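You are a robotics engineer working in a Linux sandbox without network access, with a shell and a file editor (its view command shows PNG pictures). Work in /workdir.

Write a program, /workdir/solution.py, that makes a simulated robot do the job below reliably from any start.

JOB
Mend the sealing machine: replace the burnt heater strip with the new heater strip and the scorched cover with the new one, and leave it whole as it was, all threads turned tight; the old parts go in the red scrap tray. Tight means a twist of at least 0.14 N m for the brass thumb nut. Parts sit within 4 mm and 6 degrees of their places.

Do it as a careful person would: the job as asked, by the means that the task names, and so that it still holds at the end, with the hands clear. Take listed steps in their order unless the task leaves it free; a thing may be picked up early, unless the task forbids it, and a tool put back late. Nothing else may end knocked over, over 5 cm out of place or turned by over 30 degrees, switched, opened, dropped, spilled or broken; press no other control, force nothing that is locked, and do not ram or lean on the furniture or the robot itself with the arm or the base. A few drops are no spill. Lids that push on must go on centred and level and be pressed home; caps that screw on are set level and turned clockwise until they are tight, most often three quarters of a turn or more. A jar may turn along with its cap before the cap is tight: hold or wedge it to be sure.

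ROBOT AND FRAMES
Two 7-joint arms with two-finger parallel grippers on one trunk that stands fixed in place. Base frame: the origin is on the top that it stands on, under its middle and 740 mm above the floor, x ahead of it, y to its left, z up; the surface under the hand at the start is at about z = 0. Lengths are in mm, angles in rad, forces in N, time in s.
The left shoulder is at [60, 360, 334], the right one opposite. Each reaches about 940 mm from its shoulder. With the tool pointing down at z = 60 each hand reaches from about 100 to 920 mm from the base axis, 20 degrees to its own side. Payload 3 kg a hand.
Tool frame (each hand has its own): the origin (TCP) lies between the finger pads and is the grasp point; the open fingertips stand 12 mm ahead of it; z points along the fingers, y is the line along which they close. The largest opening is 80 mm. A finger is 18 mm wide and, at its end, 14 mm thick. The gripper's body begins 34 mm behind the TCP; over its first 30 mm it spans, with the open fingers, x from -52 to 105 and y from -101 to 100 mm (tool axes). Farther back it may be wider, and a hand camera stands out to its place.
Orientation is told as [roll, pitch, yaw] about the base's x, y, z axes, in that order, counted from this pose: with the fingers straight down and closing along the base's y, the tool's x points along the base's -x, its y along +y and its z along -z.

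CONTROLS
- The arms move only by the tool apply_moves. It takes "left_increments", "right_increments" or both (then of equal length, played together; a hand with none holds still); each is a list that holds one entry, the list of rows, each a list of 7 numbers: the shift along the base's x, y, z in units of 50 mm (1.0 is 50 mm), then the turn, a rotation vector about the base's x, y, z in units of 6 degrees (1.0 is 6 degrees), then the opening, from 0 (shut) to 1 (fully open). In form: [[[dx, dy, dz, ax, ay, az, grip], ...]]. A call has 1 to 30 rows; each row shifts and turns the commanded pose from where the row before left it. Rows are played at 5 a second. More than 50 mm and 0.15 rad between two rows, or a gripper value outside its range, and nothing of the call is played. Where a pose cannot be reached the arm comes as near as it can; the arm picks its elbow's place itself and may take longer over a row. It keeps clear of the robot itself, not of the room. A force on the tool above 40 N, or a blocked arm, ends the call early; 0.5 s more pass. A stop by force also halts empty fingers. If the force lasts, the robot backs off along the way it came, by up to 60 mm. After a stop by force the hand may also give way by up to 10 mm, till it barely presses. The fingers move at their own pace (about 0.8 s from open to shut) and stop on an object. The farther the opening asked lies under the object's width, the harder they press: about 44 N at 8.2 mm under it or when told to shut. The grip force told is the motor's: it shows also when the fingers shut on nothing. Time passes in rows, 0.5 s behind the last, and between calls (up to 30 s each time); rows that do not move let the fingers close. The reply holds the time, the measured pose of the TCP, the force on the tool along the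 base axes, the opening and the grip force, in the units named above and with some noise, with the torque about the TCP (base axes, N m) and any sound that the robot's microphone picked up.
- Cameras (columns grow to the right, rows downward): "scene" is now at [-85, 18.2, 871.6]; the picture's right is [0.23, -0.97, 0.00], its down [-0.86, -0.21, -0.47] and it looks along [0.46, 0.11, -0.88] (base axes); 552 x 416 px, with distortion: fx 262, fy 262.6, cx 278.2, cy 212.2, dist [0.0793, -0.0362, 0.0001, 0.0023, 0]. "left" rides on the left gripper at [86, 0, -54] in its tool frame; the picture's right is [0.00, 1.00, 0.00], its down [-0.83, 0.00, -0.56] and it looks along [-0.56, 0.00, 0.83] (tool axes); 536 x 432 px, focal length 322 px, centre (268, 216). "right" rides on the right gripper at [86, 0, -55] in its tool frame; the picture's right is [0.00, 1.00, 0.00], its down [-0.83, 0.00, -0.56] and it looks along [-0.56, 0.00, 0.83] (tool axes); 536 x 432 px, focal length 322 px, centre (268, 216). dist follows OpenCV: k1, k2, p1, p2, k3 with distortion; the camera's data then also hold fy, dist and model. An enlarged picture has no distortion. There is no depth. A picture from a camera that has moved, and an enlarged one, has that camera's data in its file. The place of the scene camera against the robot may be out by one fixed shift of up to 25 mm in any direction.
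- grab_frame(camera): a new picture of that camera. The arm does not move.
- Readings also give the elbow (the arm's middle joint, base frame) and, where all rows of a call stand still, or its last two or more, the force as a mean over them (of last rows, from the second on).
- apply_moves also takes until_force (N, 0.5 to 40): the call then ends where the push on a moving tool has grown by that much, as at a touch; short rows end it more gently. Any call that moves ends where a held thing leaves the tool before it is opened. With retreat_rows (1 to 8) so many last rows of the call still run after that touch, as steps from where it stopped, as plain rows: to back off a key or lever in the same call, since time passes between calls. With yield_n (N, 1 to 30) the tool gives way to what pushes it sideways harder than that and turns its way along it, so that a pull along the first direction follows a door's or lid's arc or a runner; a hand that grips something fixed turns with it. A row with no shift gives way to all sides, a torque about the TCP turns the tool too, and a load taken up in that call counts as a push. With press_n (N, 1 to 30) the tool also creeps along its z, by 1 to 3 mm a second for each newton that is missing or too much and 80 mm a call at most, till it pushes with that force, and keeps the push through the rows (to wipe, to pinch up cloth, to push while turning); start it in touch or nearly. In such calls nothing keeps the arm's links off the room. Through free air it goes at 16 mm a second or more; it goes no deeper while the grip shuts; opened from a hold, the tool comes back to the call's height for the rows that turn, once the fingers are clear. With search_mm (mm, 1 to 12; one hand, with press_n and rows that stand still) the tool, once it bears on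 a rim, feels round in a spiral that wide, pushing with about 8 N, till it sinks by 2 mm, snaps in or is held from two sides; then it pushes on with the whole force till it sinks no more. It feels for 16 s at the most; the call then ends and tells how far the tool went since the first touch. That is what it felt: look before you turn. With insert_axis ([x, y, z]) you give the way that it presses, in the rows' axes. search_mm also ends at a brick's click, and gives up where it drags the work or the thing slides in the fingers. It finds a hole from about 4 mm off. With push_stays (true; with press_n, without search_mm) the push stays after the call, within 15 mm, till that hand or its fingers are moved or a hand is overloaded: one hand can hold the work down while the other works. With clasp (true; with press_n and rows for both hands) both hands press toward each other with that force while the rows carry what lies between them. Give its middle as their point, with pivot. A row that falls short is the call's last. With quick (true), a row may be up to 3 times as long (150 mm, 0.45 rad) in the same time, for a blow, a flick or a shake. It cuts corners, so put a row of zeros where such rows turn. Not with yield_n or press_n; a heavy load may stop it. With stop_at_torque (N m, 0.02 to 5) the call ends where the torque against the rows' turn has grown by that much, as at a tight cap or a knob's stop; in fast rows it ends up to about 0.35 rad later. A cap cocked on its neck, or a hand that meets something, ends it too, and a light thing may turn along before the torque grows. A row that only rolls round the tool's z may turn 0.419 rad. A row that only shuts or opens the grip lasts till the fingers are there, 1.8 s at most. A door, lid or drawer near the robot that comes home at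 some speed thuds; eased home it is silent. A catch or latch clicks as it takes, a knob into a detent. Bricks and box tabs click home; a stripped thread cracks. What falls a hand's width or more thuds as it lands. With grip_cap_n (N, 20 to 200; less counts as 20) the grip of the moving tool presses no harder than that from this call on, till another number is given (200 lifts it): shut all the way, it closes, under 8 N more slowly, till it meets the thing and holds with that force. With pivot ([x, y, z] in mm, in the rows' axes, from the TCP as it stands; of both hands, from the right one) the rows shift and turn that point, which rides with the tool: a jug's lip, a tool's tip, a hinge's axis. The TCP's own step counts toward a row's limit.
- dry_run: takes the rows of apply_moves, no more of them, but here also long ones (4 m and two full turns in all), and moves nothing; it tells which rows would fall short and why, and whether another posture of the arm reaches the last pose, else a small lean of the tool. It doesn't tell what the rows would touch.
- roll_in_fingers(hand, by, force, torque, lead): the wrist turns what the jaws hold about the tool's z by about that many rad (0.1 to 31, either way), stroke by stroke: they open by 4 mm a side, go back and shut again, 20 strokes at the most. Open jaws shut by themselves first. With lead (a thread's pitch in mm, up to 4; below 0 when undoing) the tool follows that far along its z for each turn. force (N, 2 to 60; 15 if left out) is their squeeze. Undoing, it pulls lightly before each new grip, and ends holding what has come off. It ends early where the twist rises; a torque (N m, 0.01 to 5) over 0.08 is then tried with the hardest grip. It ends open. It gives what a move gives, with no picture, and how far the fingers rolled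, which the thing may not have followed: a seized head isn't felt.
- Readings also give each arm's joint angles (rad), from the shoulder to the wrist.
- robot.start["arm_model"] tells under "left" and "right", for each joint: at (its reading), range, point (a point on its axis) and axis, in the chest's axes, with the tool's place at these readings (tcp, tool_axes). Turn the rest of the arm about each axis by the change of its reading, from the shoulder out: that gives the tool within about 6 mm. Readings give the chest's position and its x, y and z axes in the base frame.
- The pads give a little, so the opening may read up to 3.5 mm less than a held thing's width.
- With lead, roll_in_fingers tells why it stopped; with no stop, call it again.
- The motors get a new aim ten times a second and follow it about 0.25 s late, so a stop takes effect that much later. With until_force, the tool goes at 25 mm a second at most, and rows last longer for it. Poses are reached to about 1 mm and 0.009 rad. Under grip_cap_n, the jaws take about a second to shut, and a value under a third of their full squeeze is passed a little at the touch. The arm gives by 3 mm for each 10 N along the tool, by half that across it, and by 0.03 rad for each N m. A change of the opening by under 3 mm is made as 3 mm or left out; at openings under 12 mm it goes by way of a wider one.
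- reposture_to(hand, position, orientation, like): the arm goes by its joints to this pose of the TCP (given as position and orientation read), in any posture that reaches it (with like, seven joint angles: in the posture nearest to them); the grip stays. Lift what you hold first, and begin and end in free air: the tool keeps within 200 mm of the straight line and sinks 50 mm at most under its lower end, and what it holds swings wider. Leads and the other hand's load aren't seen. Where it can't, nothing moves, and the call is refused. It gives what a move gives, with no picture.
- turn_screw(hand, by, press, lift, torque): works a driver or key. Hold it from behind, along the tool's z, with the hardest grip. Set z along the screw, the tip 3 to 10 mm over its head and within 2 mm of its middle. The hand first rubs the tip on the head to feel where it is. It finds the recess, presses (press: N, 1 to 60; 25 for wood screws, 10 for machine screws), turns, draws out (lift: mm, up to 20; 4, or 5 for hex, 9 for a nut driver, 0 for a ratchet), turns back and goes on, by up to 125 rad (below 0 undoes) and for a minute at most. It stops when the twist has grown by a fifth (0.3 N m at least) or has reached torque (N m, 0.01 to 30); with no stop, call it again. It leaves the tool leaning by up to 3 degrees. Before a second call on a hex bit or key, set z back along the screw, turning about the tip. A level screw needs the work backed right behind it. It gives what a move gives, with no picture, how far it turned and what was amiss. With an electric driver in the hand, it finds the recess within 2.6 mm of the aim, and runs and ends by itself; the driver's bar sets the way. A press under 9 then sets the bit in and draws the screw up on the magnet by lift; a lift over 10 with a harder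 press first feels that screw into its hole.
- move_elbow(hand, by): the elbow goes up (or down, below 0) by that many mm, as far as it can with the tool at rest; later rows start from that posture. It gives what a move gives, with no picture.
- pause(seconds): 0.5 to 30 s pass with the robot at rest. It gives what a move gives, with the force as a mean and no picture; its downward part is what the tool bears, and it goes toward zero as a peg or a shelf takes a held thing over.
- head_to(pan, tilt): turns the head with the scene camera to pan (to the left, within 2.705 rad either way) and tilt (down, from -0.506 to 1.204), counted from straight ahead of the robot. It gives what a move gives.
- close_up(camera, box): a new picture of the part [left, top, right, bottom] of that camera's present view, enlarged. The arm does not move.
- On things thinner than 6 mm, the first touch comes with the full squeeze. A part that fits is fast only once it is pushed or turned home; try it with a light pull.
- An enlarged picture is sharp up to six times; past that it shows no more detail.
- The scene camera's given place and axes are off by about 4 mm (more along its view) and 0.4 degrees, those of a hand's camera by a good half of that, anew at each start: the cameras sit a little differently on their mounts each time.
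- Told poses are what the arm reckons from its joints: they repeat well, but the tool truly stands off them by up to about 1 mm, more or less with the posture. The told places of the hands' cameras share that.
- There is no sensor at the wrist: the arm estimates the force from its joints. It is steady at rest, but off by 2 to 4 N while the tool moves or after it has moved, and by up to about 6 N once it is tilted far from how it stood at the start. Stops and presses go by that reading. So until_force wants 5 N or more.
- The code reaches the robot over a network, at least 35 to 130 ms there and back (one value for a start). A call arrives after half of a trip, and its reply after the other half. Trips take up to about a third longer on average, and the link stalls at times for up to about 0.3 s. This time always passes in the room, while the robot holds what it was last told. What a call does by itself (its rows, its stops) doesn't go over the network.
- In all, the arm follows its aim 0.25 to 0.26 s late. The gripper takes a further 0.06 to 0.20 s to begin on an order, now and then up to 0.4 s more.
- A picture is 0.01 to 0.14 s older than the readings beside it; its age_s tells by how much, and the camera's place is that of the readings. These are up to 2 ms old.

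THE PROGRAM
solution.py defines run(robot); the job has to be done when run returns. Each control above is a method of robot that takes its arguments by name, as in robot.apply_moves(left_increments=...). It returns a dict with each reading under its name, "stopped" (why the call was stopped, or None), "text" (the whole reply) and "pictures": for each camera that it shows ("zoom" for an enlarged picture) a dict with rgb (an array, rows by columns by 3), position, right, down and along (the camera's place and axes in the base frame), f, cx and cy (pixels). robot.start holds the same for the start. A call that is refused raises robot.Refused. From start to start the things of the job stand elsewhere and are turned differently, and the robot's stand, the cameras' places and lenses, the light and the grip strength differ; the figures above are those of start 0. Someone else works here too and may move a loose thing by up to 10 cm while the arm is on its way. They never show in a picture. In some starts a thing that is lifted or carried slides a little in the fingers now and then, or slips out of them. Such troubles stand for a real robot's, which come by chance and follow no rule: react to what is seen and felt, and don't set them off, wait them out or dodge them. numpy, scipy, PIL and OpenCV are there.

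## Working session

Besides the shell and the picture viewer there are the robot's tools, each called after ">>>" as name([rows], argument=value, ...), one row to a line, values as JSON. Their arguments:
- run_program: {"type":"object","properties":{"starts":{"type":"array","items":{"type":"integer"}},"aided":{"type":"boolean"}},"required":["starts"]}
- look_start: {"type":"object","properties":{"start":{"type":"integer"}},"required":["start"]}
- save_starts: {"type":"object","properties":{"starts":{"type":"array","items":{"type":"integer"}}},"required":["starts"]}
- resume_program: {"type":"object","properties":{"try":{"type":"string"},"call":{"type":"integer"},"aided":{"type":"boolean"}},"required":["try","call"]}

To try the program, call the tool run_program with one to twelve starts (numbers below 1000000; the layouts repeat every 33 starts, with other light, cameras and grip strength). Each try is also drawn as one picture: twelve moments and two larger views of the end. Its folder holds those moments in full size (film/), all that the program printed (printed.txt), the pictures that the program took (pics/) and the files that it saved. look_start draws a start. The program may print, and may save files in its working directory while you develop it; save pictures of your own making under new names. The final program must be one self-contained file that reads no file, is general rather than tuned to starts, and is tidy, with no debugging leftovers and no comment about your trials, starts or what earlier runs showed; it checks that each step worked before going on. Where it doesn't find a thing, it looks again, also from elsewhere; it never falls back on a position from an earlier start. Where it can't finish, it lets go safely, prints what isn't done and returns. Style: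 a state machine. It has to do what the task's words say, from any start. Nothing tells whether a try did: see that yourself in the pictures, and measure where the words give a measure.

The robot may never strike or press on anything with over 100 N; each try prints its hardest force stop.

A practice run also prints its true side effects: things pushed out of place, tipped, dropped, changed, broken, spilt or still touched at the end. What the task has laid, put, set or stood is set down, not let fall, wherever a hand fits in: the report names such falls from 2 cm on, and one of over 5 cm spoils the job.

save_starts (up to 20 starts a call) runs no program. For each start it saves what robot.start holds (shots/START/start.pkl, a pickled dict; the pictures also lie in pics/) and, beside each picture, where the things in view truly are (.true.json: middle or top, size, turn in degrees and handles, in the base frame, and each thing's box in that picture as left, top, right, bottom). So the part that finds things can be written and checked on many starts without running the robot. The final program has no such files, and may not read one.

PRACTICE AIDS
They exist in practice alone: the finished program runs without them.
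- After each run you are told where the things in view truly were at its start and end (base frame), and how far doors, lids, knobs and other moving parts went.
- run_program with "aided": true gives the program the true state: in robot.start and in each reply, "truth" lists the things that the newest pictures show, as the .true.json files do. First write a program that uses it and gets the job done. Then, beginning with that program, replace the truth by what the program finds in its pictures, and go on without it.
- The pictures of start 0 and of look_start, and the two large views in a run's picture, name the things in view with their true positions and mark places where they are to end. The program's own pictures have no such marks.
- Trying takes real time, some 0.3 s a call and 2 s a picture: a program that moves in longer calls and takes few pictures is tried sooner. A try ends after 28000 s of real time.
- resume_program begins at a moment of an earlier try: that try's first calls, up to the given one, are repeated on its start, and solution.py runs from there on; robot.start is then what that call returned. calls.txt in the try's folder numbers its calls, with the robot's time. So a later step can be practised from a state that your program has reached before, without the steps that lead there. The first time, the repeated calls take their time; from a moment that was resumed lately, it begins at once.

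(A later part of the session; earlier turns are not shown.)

View /workdir/pics/m.png

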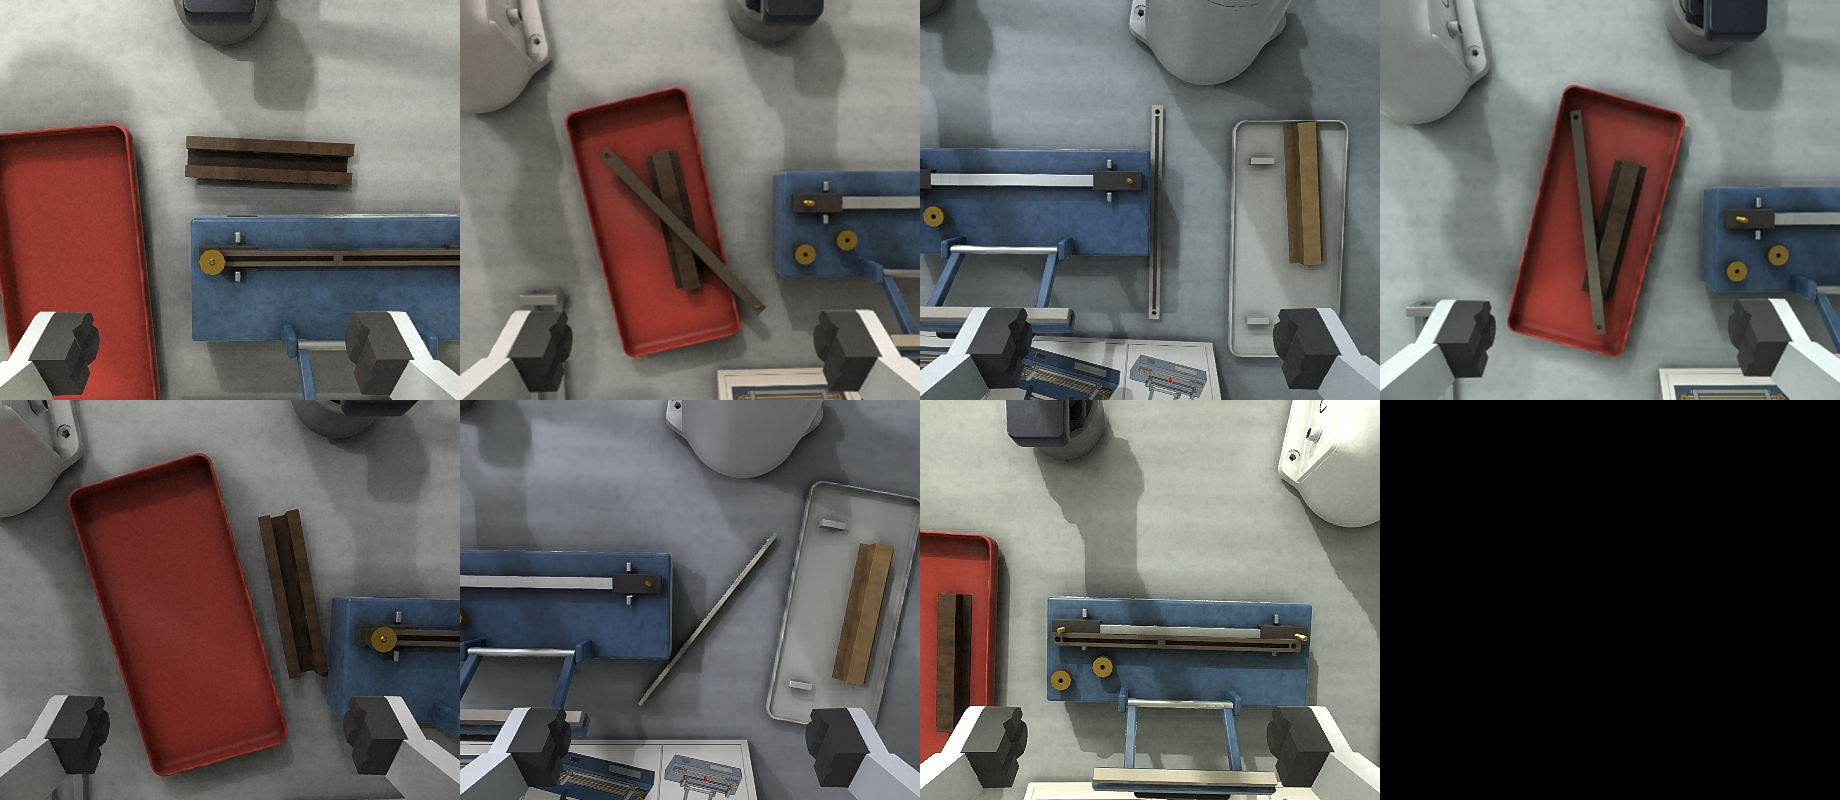

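View /workdir/pics/m.png

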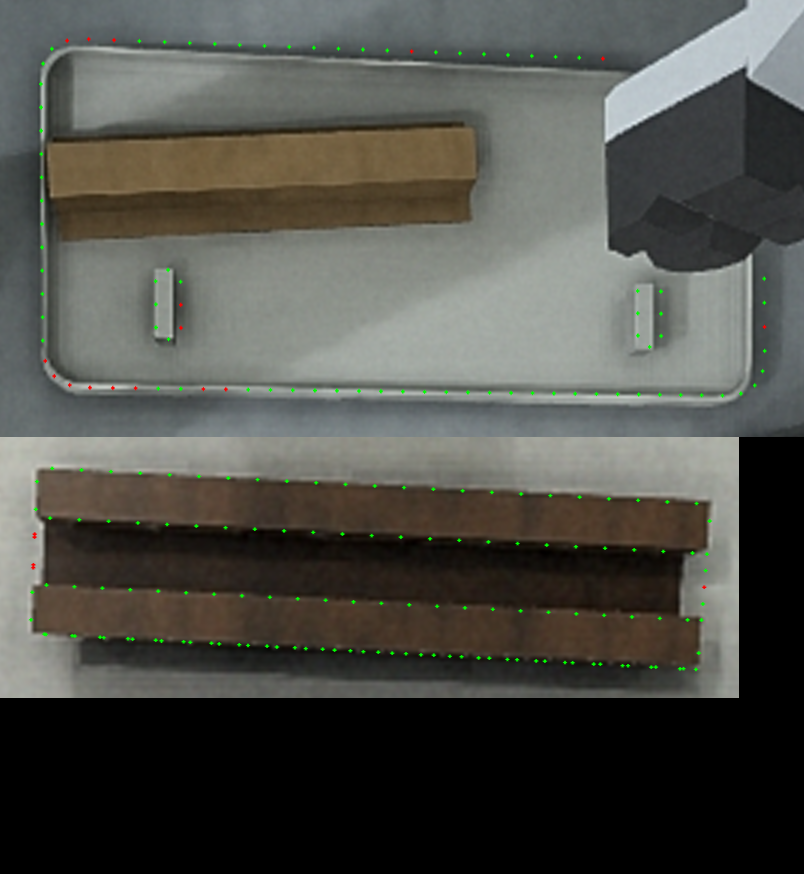

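```bash
cd /workdir; ls; wc src/*
```

```text
  grasps: improvised pinch; remedies as states: retrieve (seek) / dislodge (press-drag) / regrasp (lay down, or hand over to flip); either hand may seat. tools/drops.py = seek samples
bak
pics
runs
shots
solution.py
src
start0
tools
  141   572  4679 src/a_geometry.py
  123  1050  7074 src/b_things.py
  237  1768 13561 src/c_vision.py
  179   991  8892 src/d_hand.py
  156  1026  8005 src/e_room.py
  141   995  7606 src/f_looking.py
  135   843  7129 src/g_handling.py
  447  2117 20259 src/h_job.py
 1559  9362 77205 total
```

```bash
cd /workdir; cat src/a_geometry.py src/b_things.py src/c_vision.py
```

```text
"""Mend the bar sealer: exchange its heater strip and its cover, and put the old ones in the scrap tray.

Lengths are in mm. A pose is a 4 x 4 matrix. Every part has its origin in the middle of its underside and its x along
its length. The sealer's origin is on the table under the middle of the jaw, and its hinge lies toward its -y.
"""
import itertools
import re
from collections import Counter, namedtuple

import cv2
import numpy as np
from scipy.fft import fft2, ifft2, next_fast_len
from scipy.ndimage import gaussian_filter1d, maximum_filter, maximum_filter1d
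from scipy.spatial import ConvexHull
from scipy.spatial.transform import Rotation

# ------------------------------------------------------------------------------------------------------------ poses

FINGERS_DOWN = np.diag([-1.0, 1.0, -1.0])
inv = np.linalg.inv


def rigid(turn=np.eye(3), place=(0, 0, 0)):
    pose = np.eye(4)
    pose[:3, :3], pose[:3, 3] = turn, place
    return pose


def flat(x=0.0, y=0.0, z=0.0, yaw=0.0):
    """A level pose, turned by yaw degrees."""
    return rigid(Rotation.from_euler("z", yaw, degrees=True).as_matrix(), (x, y, z))


def nudge(step):
    """The pose for a shift (three lengths) and a turn (a rotation vector in degrees)."""
    return rigid(Rotation.from_rotvec(step[3:], degrees=True).as_matrix(), step[:3])


def tool_at(x=0.0, y=0.0, z=0.0, yaw=0.0, lean=0.0):
    """A tool pose with the fingers down; a lean tips them toward the camera's side, so it looks more steeply down."""
    return rigid(Rotation.from_euler("ZY", [yaw, lean], degrees=True).as_matrix() @ FINGERS_DOWN, (x, y, z))


def moved(pose, points):
    return np.asarray(points, float) @ pose[:3, :3].T + pose[:3, 3]


def raised(pose, by):
    return flat(z=by) @ pose


def backed(pose, by):
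    """A tool pose drawn back along its own axis."""
    return pose @ flat(z=-by)


def pitched(degrees):
    return nudge([0, 0, 0, 0, degrees, 0])


def level(pose, height):
    return flat(*pose[:2, 3], height, heading(pose))


def heading(pose):
    return np.degrees(np.arctan2(pose[1, 0], pose[0, 0]))


def tilt(pose):
    return np.degrees(np.arccos(min(pose[2, 2], 1)))


def wrap(angle, period=360):
    return (angle + period / 2) % period - period / 2


def turn_between(start, end):
    return Rotation.from_matrix(end[:3, :3] @ start[:3, :3].T).as_rotvec()


def distance(one, other):
    """How far apart two poses are, seen from above."""
    return np.linalg.norm(one[:2, 3] - other[:2, 3])


def unit(vectors):
    return vectors / np.maximum(np.linalg.norm(vectors, axis=-1, keepdims=True), 1e-9)


# ----------------------------------------------------------------------------------------------------------- shapes

Edge = namedtuple("Edge", "start end face other_face radius")


class Solid:
    """A convex piece of a thing. It hides what lies behind it, and its edges are looked for in the pictures."""

    def __init__(self, corners, edges=(), opaque=True):
        self.corners, self.edges = np.array(corners, float), list(edges)
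        self.planes = np.unique(ConvexHull(self.corners).equations.round(6), axis=0) if opaque else None

    def placed(self, pose):
        edges = [Edge(*moved(pose, edge[:2]), *moved(rigid(pose[:3, :3]), edge[2:4]), edge.radius)
                 for edge in self.edges]
        return Solid(moved(pose, self.corners), edges, self.planes is not None)


def prism(outline, low, high, radius=0.0, edges="all"):
    """An upright prism on an anticlockwise outline. With no height it is a mark on a surface."""
    outline, up = np.array(outline, float), np.array([0.0, 0.0, 1.0])
    foot, top = (np.c_[outline, np.full(len(outline), z)] for z in (low, high))
    sides = unit(np.cross(np.roll(top, -1, 0) - top, up))
    found = []
    for i in range(len(outline) if edges else 0):
        j = (i + 1) % len(outline)
        found.append(Edge(top[i], top[j], up, sides[i], radius))
        if edges == "all" and high > low:
            found += [Edge(foot[i], foot[j], -up, sides[i], radius), Edge(foot[j], top[j], sides[i], sides[j], radius)]
    return Solid(np.r_[foot, top], found, high > low)


def box(x, y, z, **style):
    (x0, x1), (y0, y1) = sorted(x), sorted(y)
    return prism([(x0, y0), (x1, y0), (x1, y1), (x0, y1)], *z, **style)


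def drum(x, y, across, z, **style):
    angles = np.linspace(0, 2 * np.pi, 16, endpoint=False)
    return prism(np.c_[np.cos(angles), np.sin(angles)] * across / 1.987 + (x, y), *z, **style)


def block(x, y, z):
    return Solid(list(itertools.product(x, y, z)))


def both(half):
    return -half, half


def corners_of(solids):
    return np.concatenate([solid.corners for solid in solids])
# ----------------------------------------------------------------------------------------------------------- things

SIDES = (-1, 1)
STUD_AT, STUD_TOP, DECK, TRAY_FLOOR, RESTS = 128.0, 81.5, 52.0, 6.0, 18.0
SURFACES = (0.0, TRAY_FLOOR, RESTS, 22.0, DECK, 62.0, 67.0)
THREAD_PITCH, THREAD_LENGTH = 0.8, 5.0

# Where the fingers take a part: along it toward the camera, above its underside, the tool's lean, the opening
# before, the opening that is read once they hold it, and how high the sides are that they hold.
Hold = namedtuple("Hold", "along height lean opening width side")
# solids give the edges; face is the half length, half width and height of a patch with the thing's own colour, and
# tint is that colour against the table's, as log(red / green) and log(blue / green).
Shape = namedtuple("Shape", "solids face tint grain hold")


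class Part:
    def __init__(self, name, shape, seat=None):
        self.name, self.kind, self.seat = name, name.split()[-1], seat
        self.assume(shape)

    def assume(self, shape):
        """Take on a shape. A nut has two, since it may stand or lie on its side."""
        self.shape, self.round = shape, shape is STANDING_NUT
        self.solids, self.face, self.tint, self.grain, self.hold = shape
        corners = corners_of(self.solids)
        self.bulk = block(*zip(corners.min(0), corners.max(0)))
        self.length = np.ptp(corners[:, 0])


def rounded_outline(half_length, half_width, corner):
    return [(sx * (half_length - corner) + corner * np.cos(a), sy * (half_width - corner) + corner * np.sin(a))
            for k, (sx, sy) in enumerate([(1, 1), (-1, 1), (-1, -1), (1, -1)])
            for a in np.linspace(k, k + 1, 4) * np.pi / 2]


def strip_shape(lean):
    solids = [box(both(136), both(7), (0, 5)), box(both(123), both(2.5), (5, 5))]
    solids += [drum(s * STUD_AT, 0, 6.6, (5, 5)) for s in SIDES]
    return Shape(solids, (120, 7, 5), None, 1.4, Hold(lean + 5, 7.5, lean, 28, 13.0, 5))


def cover_shape(tint, lean):
    solids = [box(both(86), both(10.5), (2, 18)), box(both(86), both(21), (0, 2))]
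    return Shape(solids, (86, 10.5, 18), tint, 1.8, Hold(12, 18.5, lean, 38, 20.3, 18))


def frame_shape():
    solids = [box(both(102), (s * 12.4, s * 23), (0, 8), radius=0.6) for s in SIDES]
    solids += [box((s * 90, s * 102), both(23), (18, 24), radius=0.6, edges="top") for s in SIDES]
    solids += [box((s * 90, s * 102), (t * 12.4, t * 23), (8, 18), edges=None) for s in SIDES for t in SIDES]
    return Shape(solids, None, None, 1.5, Hold(15, 13.5, 0, 64, 45.4, 8))


def sealer_shape(parts=()):
    solids = [box(both(150), (-85, 35), (1.8, DECK), radius=4.1), box(both(88), both(6.1), (DECK, 62))]
    for s in SIDES:
        solids += [box((s * 88, s * 141), both(10.5), (DECK, 62), radius=1), drum(s * STUD_AT, 0, 5, (62, 80)),
                   box((s * 56.3, s * 64), (-63.4, -82.5), (DECK, 88), radius=2)]
        solids += [box((s * 103.5, s * 108), (t * 13.6, t * 23), (DECK, 62), radius=1.3) for t in SIDES]
    solids += [solid.placed(part.seat) for part in parts for solid in part.solids]
    return Shape(solids, None, (-0.22, 0.25), 2.6, None)


BRASS = (0.25, -0.84)
STANDING_NUT = Shape([drum(0, 0, 21.7, (0, 14)), drum(0, 0, 5.2, (14, 14))], (8, 8, 14), BRASS, 1.2,
                     Hold(0, 14, 0, 31, 20.2, 14))
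LYING_NUT = Shape([STANDING_NUT.solids[0].placed(flat(-7, 0, 10) @ pitched(90))], (6, 6, 21), BRASS, 1.2,
                  Hold(0, 14, 30, 34, 20.2, 15))

SEALER = Part("sealer", sealer_shape())
TRAY = Part("scrap tray", Shape([prism(rounded_outline(154.5, 74.5, 16), 0, 22, edges="top")], (150, 70, 22),
                                (0.94, -0.12), 2.6, None))
FRAME = Part("clip frame", frame_shape(), flat(z=54))
OLD_COVER = Part("scorched cover", cover_shape((0.24, -0.19), 22), flat(z=DECK))
NEW_COVER = Part("new cover", cover_shape((0.24, -0.37), 30), flat(z=DECK))
OLD_STRIP = Part("burnt strip", strip_shape(22), flat(z=62))
NEW_STRIP = Part("new strip", strip_shape(30), flat(z=62))
RIGHT_NUT = Part("right nut", STANDING_NUT, flat(-STUD_AT, 0, 67))
LEFT_NUT = Part("left nut", STANDING_NUT, flat(STUD_AT, 0, 67))
NUTS, STRIPS, SCRAP = (RIGHT_NUT, LEFT_NUT), (OLD_STRIP, NEW_STRIP), (OLD_COVER, OLD_STRIP)
AS_FOUND = (FRAME, OLD_COVER, OLD_STRIP, *NUTS)
WHOLE_SEALER = Part("whole sealer", sealer_shape(AS_FOUND))
NUT_RESTS = (flat(-130, -56, DECK, -90), flat(-84, -40, DECK, -90))
TRAY_WALLS = [block(both(154.5), (s * 70, s * 74.5), (0, 22)) for s in SIDES]
TRAY_WALLS += [block((s * 150, s * 154.5), both(74.5), (0, 22)) for s in SIDES]

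# The sealer's raised arm.
SEALER_ARM = [Solid([(s * x, -73 - run + side, 82 + run + side) for x in (43.5, 55) for run in (0, 62)
                     for side in both(5.5)]) for s in SIDES]
SEALER_ARM += [block(both(56), (-77, -69), (78, 86)), block(both(82), (-152, -111), (124, 162))]
# The face of the leaflet, the room that it is given, and all the room behind the sealer that it may stand in.
LEAFLET = [box(both(210), (-303, 0), (-1, 0), edges="top").placed(nudge([0, 95, 0, -63.5, 0, 0]))]
LEAFLET_ROOM = Solid([(x, y, z) for x in both(222) for y, z in ((108, 0), (-32, 280), (-55, 280), (-108, 0))])
BEHIND_SEALER = Solid([(x, y, z) for x in (-255, 285) for y, z in ((-150, 0), (-235, 280), (-450, 280), (-450, 0))])
# The walls behind and beside the table, the head's pole and the arms' feet, in the base frame.
FIXTURES = [block((640, 900), both(900), (0, 1200)), block(both(900), (690, 900), (0, 1200))]
FIXTURES += [drum(0, 0, 100, (0, 900), edges=None), *(drum(60, s * 360, 170, (0, 440), edges=None) for s in SIDES)]

# How far the table reaches to the right of the robot and of the sealer; its top, the height of what lies on it, and
# that of all that may stand on it.
TABLE_RIGHT = (420.0, 530.0)
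TABLE, LOW_THINGS, ALL_THINGS = (block(both(1500), both(1500), (-100, top)) for top in (0, 24, 280))

# The hand, in the tool's frame.
PAD_LINES = [((8.69, 9.48, 9.48), (9.09, 9.40, -4.93)), ((7.98, 8.06, -6.09), (-5.95, 8.05, -6.07)),
             ((-7.43, 0.99, -6.27), (-7.36, 7.28, -6.47)), ((8.00, 2.48, 9.98), (8.25, 12.92, 10.15)),
             ((9.02, 14.26, 8.38), (9.00, 14.33, -4.57)), ((9.39, 1.00, -6.00), (9.72, 7.99, -6.24))]
HAND_BODY = [block(both(21), both(101), (-100, -36)), block((-52, -21), both(18), (-84, -47)),
             block((21, 111), both(20), (-90, -52)), drum(0, 0, 120, (-270, -100), edges=None)]


def pad_lines(opening):
    """The lines on the finger pads by which a hand's camera finds its own place."""
    ends = [(np.array(line) + (0, opening / 2, 0)) * (1, s, 1) for line in PAD_LINES for s in SIDES]
    return [Solid([], [Edge(a, b, np.array([1.0, 0, 0]), np.zeros(3), 0.0) for a, b in ends], opaque=False)]


def fingers(opening):
    half = opening / 2
    tips = [block(both(9), (s * half, s * (half + 14.3)), (-6.3, 12)) for s in SIDES]
    links = [Solid([(x, s * (half + y), z) for x in both(9.5)
                    for y, z in ((8, -6), (16, -5), (32, -22), (32, -36), (14, -36))]) for s in SIDES]
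    return tips + links
# ----------------------------------------------------------------------------------------------------------- vision

Fit = namedtuple("Fit", "pose support merit spread")
Marks = namedtuple("Marks", "points tangents")
LYING = (2.0, 2.0, 0, 0, 0, 1.5)


class View:
    """A picture with the pose of its camera, the solids that stand in its way, and the table's colour in it."""

    def __init__(self, picture, camera, screens=(), white=None):
        self.rgb = np.asarray(picture["rgb"], np.float32)
        self.f, self.middle = float(picture["f"]), np.array([picture["cx"], picture["cy"]], float) - 0.5
        self.camera, self.screens = camera, list(screens)
        self.size = np.array(self.rgb.shape[1::-1])
        self.tone = cv2.GaussianBlur(np.sqrt(self.rgb / np.percentile(self.rgb, 90) + 0.02), (0, 0), 0.6)
        logs = np.log(cv2.GaussianBlur(self.rgb, (0, 0), 1.0) + 4)
        hues = logs[..., ::2] - logs[..., 1:2]
        self.white = np.median(hues[:300], axis=(0, 1)) if white is None else white
        self.hues = (hues - self.white).astype(np.float32)

    def pixels(self, points):
        local = moved(inv(self.camera), points)
        return self.middle + self.f * local[..., :2] / np.maximum(local[..., 2:], 1e-3)

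    def inside(self, pixels, margin):
        return ((pixels > margin) & (pixels < self.size - 1 - margin)).all(-1)

    def open_to(self, points, things, margin):
        """Which points are hidden by none of the things, each a pair of solids and a pose, grown by the margin."""
        free = np.ones(len(points), bool)
        for solids, pose in things:
            eye, local = moved(inv(pose), self.camera[:3, 3]), moved(inv(pose), points)
            for planes in (solid.planes for solid in solids if solid.planes is not None):
                gap = planes[:, :3] @ eye + planes[:, 3] - margin
                rate = (eye - local) @ planes[:, :3].T
                reach = gap / np.where(np.abs(rate) < 1e-9, 1e-9, rate)
                enter, leave = np.where(rate > 0, reach, 0).max(1), np.where(rate > 0, 1, np.minimum(reach, 1)).min(1)
                free &= enter >= leave
        return free


def sample(image, pixels):
    pixels = np.asarray(pixels, np.float32)
    return cv2.remap(image, pixels[..., 0], pixels[..., 1], cv2.INTER_LINEAR, borderMode=cv2.BORDER_REPLICATE)


def likeness(hues, tint):
    """From 0 to 1, how near each of the hues is to the tint."""
    return np.exp(-((hues - tint) ** 2).sum(-1) / (2 * (0.05 + 0.15 * np.linalg.norm(tint)) ** 2), dtype="f")


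def visible_marks(view, solids, pose, others=(), spacing=7.0):
    """Points on the edges that the view should show, in the thing's own frame; spacing is in pixels."""
    eye = moved(inv(pose), view.camera[:3, 3])
    rows = [np.zeros((0, 9))]
    for start, end, face, other_face, radius in (edge for solid in solids for edge in solid.edges):
        facing = int(face @ (eye - start) > 0) + int(other_face @ (eye - start) > 0)
        if facing == 0 or (facing == 2 and (radius > 0.9 or face @ other_face > 0.7)):
            continue
        middle, length, tangent = (start + end) / 2, np.linalg.norm(end - start), unit(end - start)
        extent = length * view.f / np.linalg.norm(eye - middle)
        count = int(np.clip(round(extent / spacing), extent > 1.2, 80))
        sharp = middle + np.outer((np.arange(count) + 0.5) / max(count, 1) - 0.5, tangent) * max(length - 2 * radius, 0)
        outward = face + other_face
        grazing = unit(np.cross(middle - eye, tangent) if facing == 1 else outward)
        rounded = sharp + radius * (grazing * np.sign(grazing @ outward) - outward)
        rows.append(np.c_[sharp, rounded, np.tile(tangent, (count, 1))])
    sharp, points, tangents = np.split(np.concatenate(rows), 3, 1)
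    world = moved(pose, sharp + 0.8 * unit(eye - sharp))
    keep = view.inside(view.pixels(world), 3) & (np.abs((unit(points - eye) * tangents).sum(1)) < 0.95)
    keep &= view.open_to(world, [(solids, pose), *others], -0.15) & view.open_to(world, view.screens, 1.2)
    return Marks(points[keep], tangents[keep])


def edge_profiles(view, pose, marks, reach):
    """For each mark: the edge strength across it, pixel by pixel, and how far each of six motions shifts it."""
    here = view.pixels(moved(pose, marks.points))
    along = unit(view.pixels(moved(pose, marks.points + 0.1 * marks.tangents)) - here)
    across = along[:, ::-1] * (1, -1)
    shifts = np.stack([((view.pixels(moved(pose @ nudge(0.01 * step), marks.points)) - here) * across).sum(1) / 0.01
                       for step in np.eye(6)], 1)
    line = here[:, None] + np.arange(-reach - 1, reach + 2)[:, None] * across[:, None]
    tone = sum(sample(view.tone, line + side * along[:, None]) for side in (-2, -1, 0, 1, 2)) / 5
    return np.linalg.norm(tone[:, 2:] - tone[:, :-2], axis=2), shifts


def nearest_edges(strength, reach):
    """The offset and the strength of the best edge near the middle of each profile."""
    before, at, after = strength[:, :-2], strength[:, 1:-1], strength[:, 2:]
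    offsets = np.arange(1 - reach, reach) + 0.5 * (after - before) / np.maximum(2 * at - before - after, 1e-6)
    peak = np.where((at >= before) & (at > after), at, 0)
    best = np.argmax(np.sqrt(peak) * np.exp(-0.5 * (np.clip(offsets, -9, 9) / 1.6) ** 2), 1)[:, None]
    return np.take_along_axis(offsets, best, 1)[:, 0], np.take_along_axis(peak, best, 1)[:, 0]


def sweep(views, marks, pose, spans):
    """The motion, within the spans, that lays the marks on the most edge."""
    reach = 45
    strength, shifts = map(np.concatenate, zip(*(edge_profiles(v, pose, m, reach) for v, m in zip(views, marks))))
    steps = np.ceil(spans * np.abs(shifts).max(0) / 1.8)
    while np.prod(2 * steps + 1) * len(shifts) > 6e6:
        steps[np.argmax(steps)] -= 1
    grid = np.array(list(itertools.product(*(np.linspace(-s, s, 2 * int(n) + 1) * (n > 0)
                                             for s, n in zip(spans, steps)))))
    blur = np.median(np.linalg.norm(shifts * spans / np.maximum(steps, 1), axis=1)) / 3
    edge = strength / (strength + 0.06)
    edge = gaussian_filter1d(edge - gaussian_filter1d(edge, 4, axis=1), max(blur, 0.3), axis=1)
    columns = np.clip(np.rint(grid @ shifts.T).astype(int) + reach, 0, 2 * reach)
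    weight = 1 / np.sqrt(((np.abs(unit(shifts[:, :3]) @ unit(shifts[:, :3]).T)) > 0.9).sum(1).clip(8))
    score = edge[np.arange(len(shifts)), columns] @ weight / weight.sum()
    return grid[np.argmax(score - 0.002 * ((grid / np.maximum(spans, 1e-9)) ** 2).sum(1))]


def fit(views, solids, pose, spans=LYING, others=(), loose=None):
    """Lay a thing's edges on those in the views.

    spans tells how far it may be off in each of the six motions of its own frame; loose may free further motions for
    the last, fine steps. The result holds the share of the marks that found an edge (support), the same with weak
    edges counting less (merit), and how well each motion is known.
    """
    spans = np.array(spans, float)
    doubt = np.maximum(spans, 1e-4) if loose is None else np.maximum(spans, loose).clip(1e-4)
    total, first = np.zeros(6), pose
    for round_ in range(5):
        if round_ < 2:
            marks = [visible_marks(view, solids, pose, others) for view in views]
            views, marks = [v for v, m in zip(views, marks) if len(m.points)], [m for m in marks if len(m.points)]
            if sum(len(m.points) for m in marks) < 6:
                return Fit(first, 0.0, 0.0, np.full(6, np.inf))
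        if round_ == 0:
            step = sweep(views, marks, pose, spans)
        else:
            strength, shifts = map(np.concatenate, zip(*(edge_profiles(v, pose, m, 4) for v, m in zip(views, marks))))
            offset, peak = nearest_edges(strength, 4)
            step, leeway = np.zeros(6), np.maximum(1.2, 0.35 * np.linalg.norm(shifts[:, :3], axis=1))
            for scale in np.outer((1.0, 0.7, 0.5), leeway):
                weight = peak ** 2 / (peak ** 2 + 0.04 ** 2) / (1 + ((offset - shifts @ step) / scale) ** 2) ** 2
                normal = shifts.T @ (shifts * weight[:, None]) + np.diag(1 / doubt ** 2)
                step = np.linalg.solve(normal, shifts.T @ (weight * offset) - total / doubt ** 2)
        pose, total = pose @ nudge(step), total + step
    peak *= np.abs(offset - shifts @ step) < np.maximum(leeway, np.minimum(2.2 * leeway - 1.2, 3))
    crosswise = np.abs(np.concatenate([m.tangents for m in marks])[:, 1]) > 0.7

    def share(found, prior, count):
        """The few crosswise marks alone tell the place along a long thing, so they count for a third."""
        return sum(part * (found[group].sum() + prior * count) / (group.sum() + count)
                   for part, group in ((1 / 3, crosswise), (2 / 3, ~crosswise)))

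    return Fit(pose, share(peak > 0.02, 0.6, 2), share(peak ** 2 / (peak ** 2 + 0.06 ** 2), 0.3, 8),
               np.sqrt(np.diag(inv(normal))))


def face_of(part):
    """Corners of the patch that has the part's colour."""
    if part.face is None:
        return part.solids[0].corners[4:]
    x, y, z = part.face
    return np.array([(-x, -y, z), (x, -y, z), (x, y, z), (-x, y, z)], float)


def colour_share(views, part, pose, others=()):
    """The share of the part's visible face that has its colour."""
    if part.tint is None:
        return 1.0
    a, b, _, d = face_of(part)
    steps = np.linspace(0.1, 0.9, 9)
    points = moved(pose, [a + i * (b - a) + j * (d - a) + (0, 0, 0.5) for i in steps for j in steps])
    alike = []
    for view in views:
        pixels = view.pixels(points)
        shown = view.inside(pixels, 1) & view.open_to(points, [*view.screens, *others, (part.solids, pose)], 0)
        alike.extend(likeness(sample(view.hues, pixels[None])[0, shown], part.tint) > 0.2)
    return np.mean(alike) if len(alike) > 3 else 1.0


def stencil(count, grain, outlines):
    """Lines (pairs of ends) and filled polygons drawn on a square that wraps round its corner."""
    canvas = np.zeros((count, count), np.uint8)
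    for outline in outlines:
        points = np.rint((outline / grain + count // 2) * 16).astype(np.int32)
        if len(points) == 2:
            cv2.line(canvas, *map(tuple, points.tolist()), 255, 1, cv2.LINE_AA, 4)
        else:
            cv2.fillConvexPoly(canvas, points, 255, cv2.LINE_AA, 4)
    return np.fft.ifftshift(canvas).astype(np.float32) / 255


def candidates(view, part, guess, reach, swing, most=6):
    """The likeliest level poses of a part within reach (mm) and swing (degrees) of the guess, and at its height."""
    grain = part.grain
    count = next_fast_len(int((2 * reach + 1.15 * part.length + 30) / grain))
    axis = (np.arange(count) - count // 2) * grain
    plan = np.stack(np.meshgrid(axis, axis), -1)
    blur = max(0.4 * grain * view.f / np.linalg.norm(view.camera[:3, 3] - guess[:3, 3]), 0.3)

    def from_above(image, height):
        points = np.dstack([plan + guess[:2, 3], np.full((count, count), guess[2, 3] + height)])
        pixels = view.pixels(points)
        free = view.open_to(points[::4, ::4].reshape(-1, 3), view.screens, 2).reshape(points[::4, ::4].shape[:2])
        shown = view.inside(pixels, 2) & free.repeat(4, 0).repeat(4, 1)[:count, :count]
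        return sample(cv2.GaussianBlur(image, (0, 0), blur), pixels), shown

    layers = {}
    for edge in (edge for solid in part.solids for edge in solid.edges if edge.face[2] > 0.9):
        if part.length < 30 or np.linalg.norm(edge.end - edge.start) > 15:
            direction = np.angle(complex(*(edge.end - edge.start)[:2])) % np.pi
            layers.setdefault(edge.start[2], {}).setdefault(round(direction, 2), []).append([edge.start, edge.end])
    fields = {}
    for height in layers:
        tone, shown = from_above(view.tone, height)
        slope = cv2.Sobel(tone, -1, 1, 0) / 8 + 1j * cv2.Sobel(tone, -1, 0, 1) / 8
        fields[height] = fft2(-(slope ** 2).sum(2) / ((np.abs(slope) ** 2).sum(2) + 0.025 ** 2) * shown)
    if part.tint is not None:
        like, shown = from_above(likeness(view.hues, part.tint), face_of(part)[0, 2])
        colour = fft2(np.where(shown, like, 0.2))

    turns = 0 if part in NUTS else int(swing * np.radians(part.length) / grain / 3)
    yaws = heading(guess) + swing * np.arange(-turns, turns + 1) / max(turns, 1)
    scores = []
    for yaw in yaws:
        def drawn(outlines):
            return stencil(count, grain, [moved(flat(yaw=yaw), outline)[:, :2] for outline in outlines])
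        patterns = {height: sum(drawn(lines) * np.exp(2j * (direction + np.radians(yaw)), dtype=np.complex64)
                                for direction, lines in groups.items()) for height, groups in layers.items()}
        spectrum = sum(fields[height] * fft2(pattern).conj() for height, pattern in patterns.items())
        spectrum /= sum(np.abs(pattern).sum() for pattern in patterns.values())
        if part.tint is not None:
            face = face_of(part)
            inner = drawn([face])
            ring = drawn([face + 26 * np.sign(face)]) - drawn([face + 14 * np.sign(face)])
            spectrum += colour * fft2(inner / inner.sum() - 0.6 * ring / ring.sum()).conj()
        scores.append(ifft2(spectrum).real)
    best, yaw_index = np.max(scores, 0), np.argmax(scores, 0)
    peaks = np.argwhere((best == maximum_filter(best, 5)) & (np.linalg.norm(plan, axis=2) < reach))
    peaks = sorted(map(tuple, peaks), key=lambda peak: -best[peak])[:most]
    return [flat(*(plan[peak] + guess[:2, 3]), guess[2, 3], yaws[yaw_index[peak]]) for peak in peaks]
```

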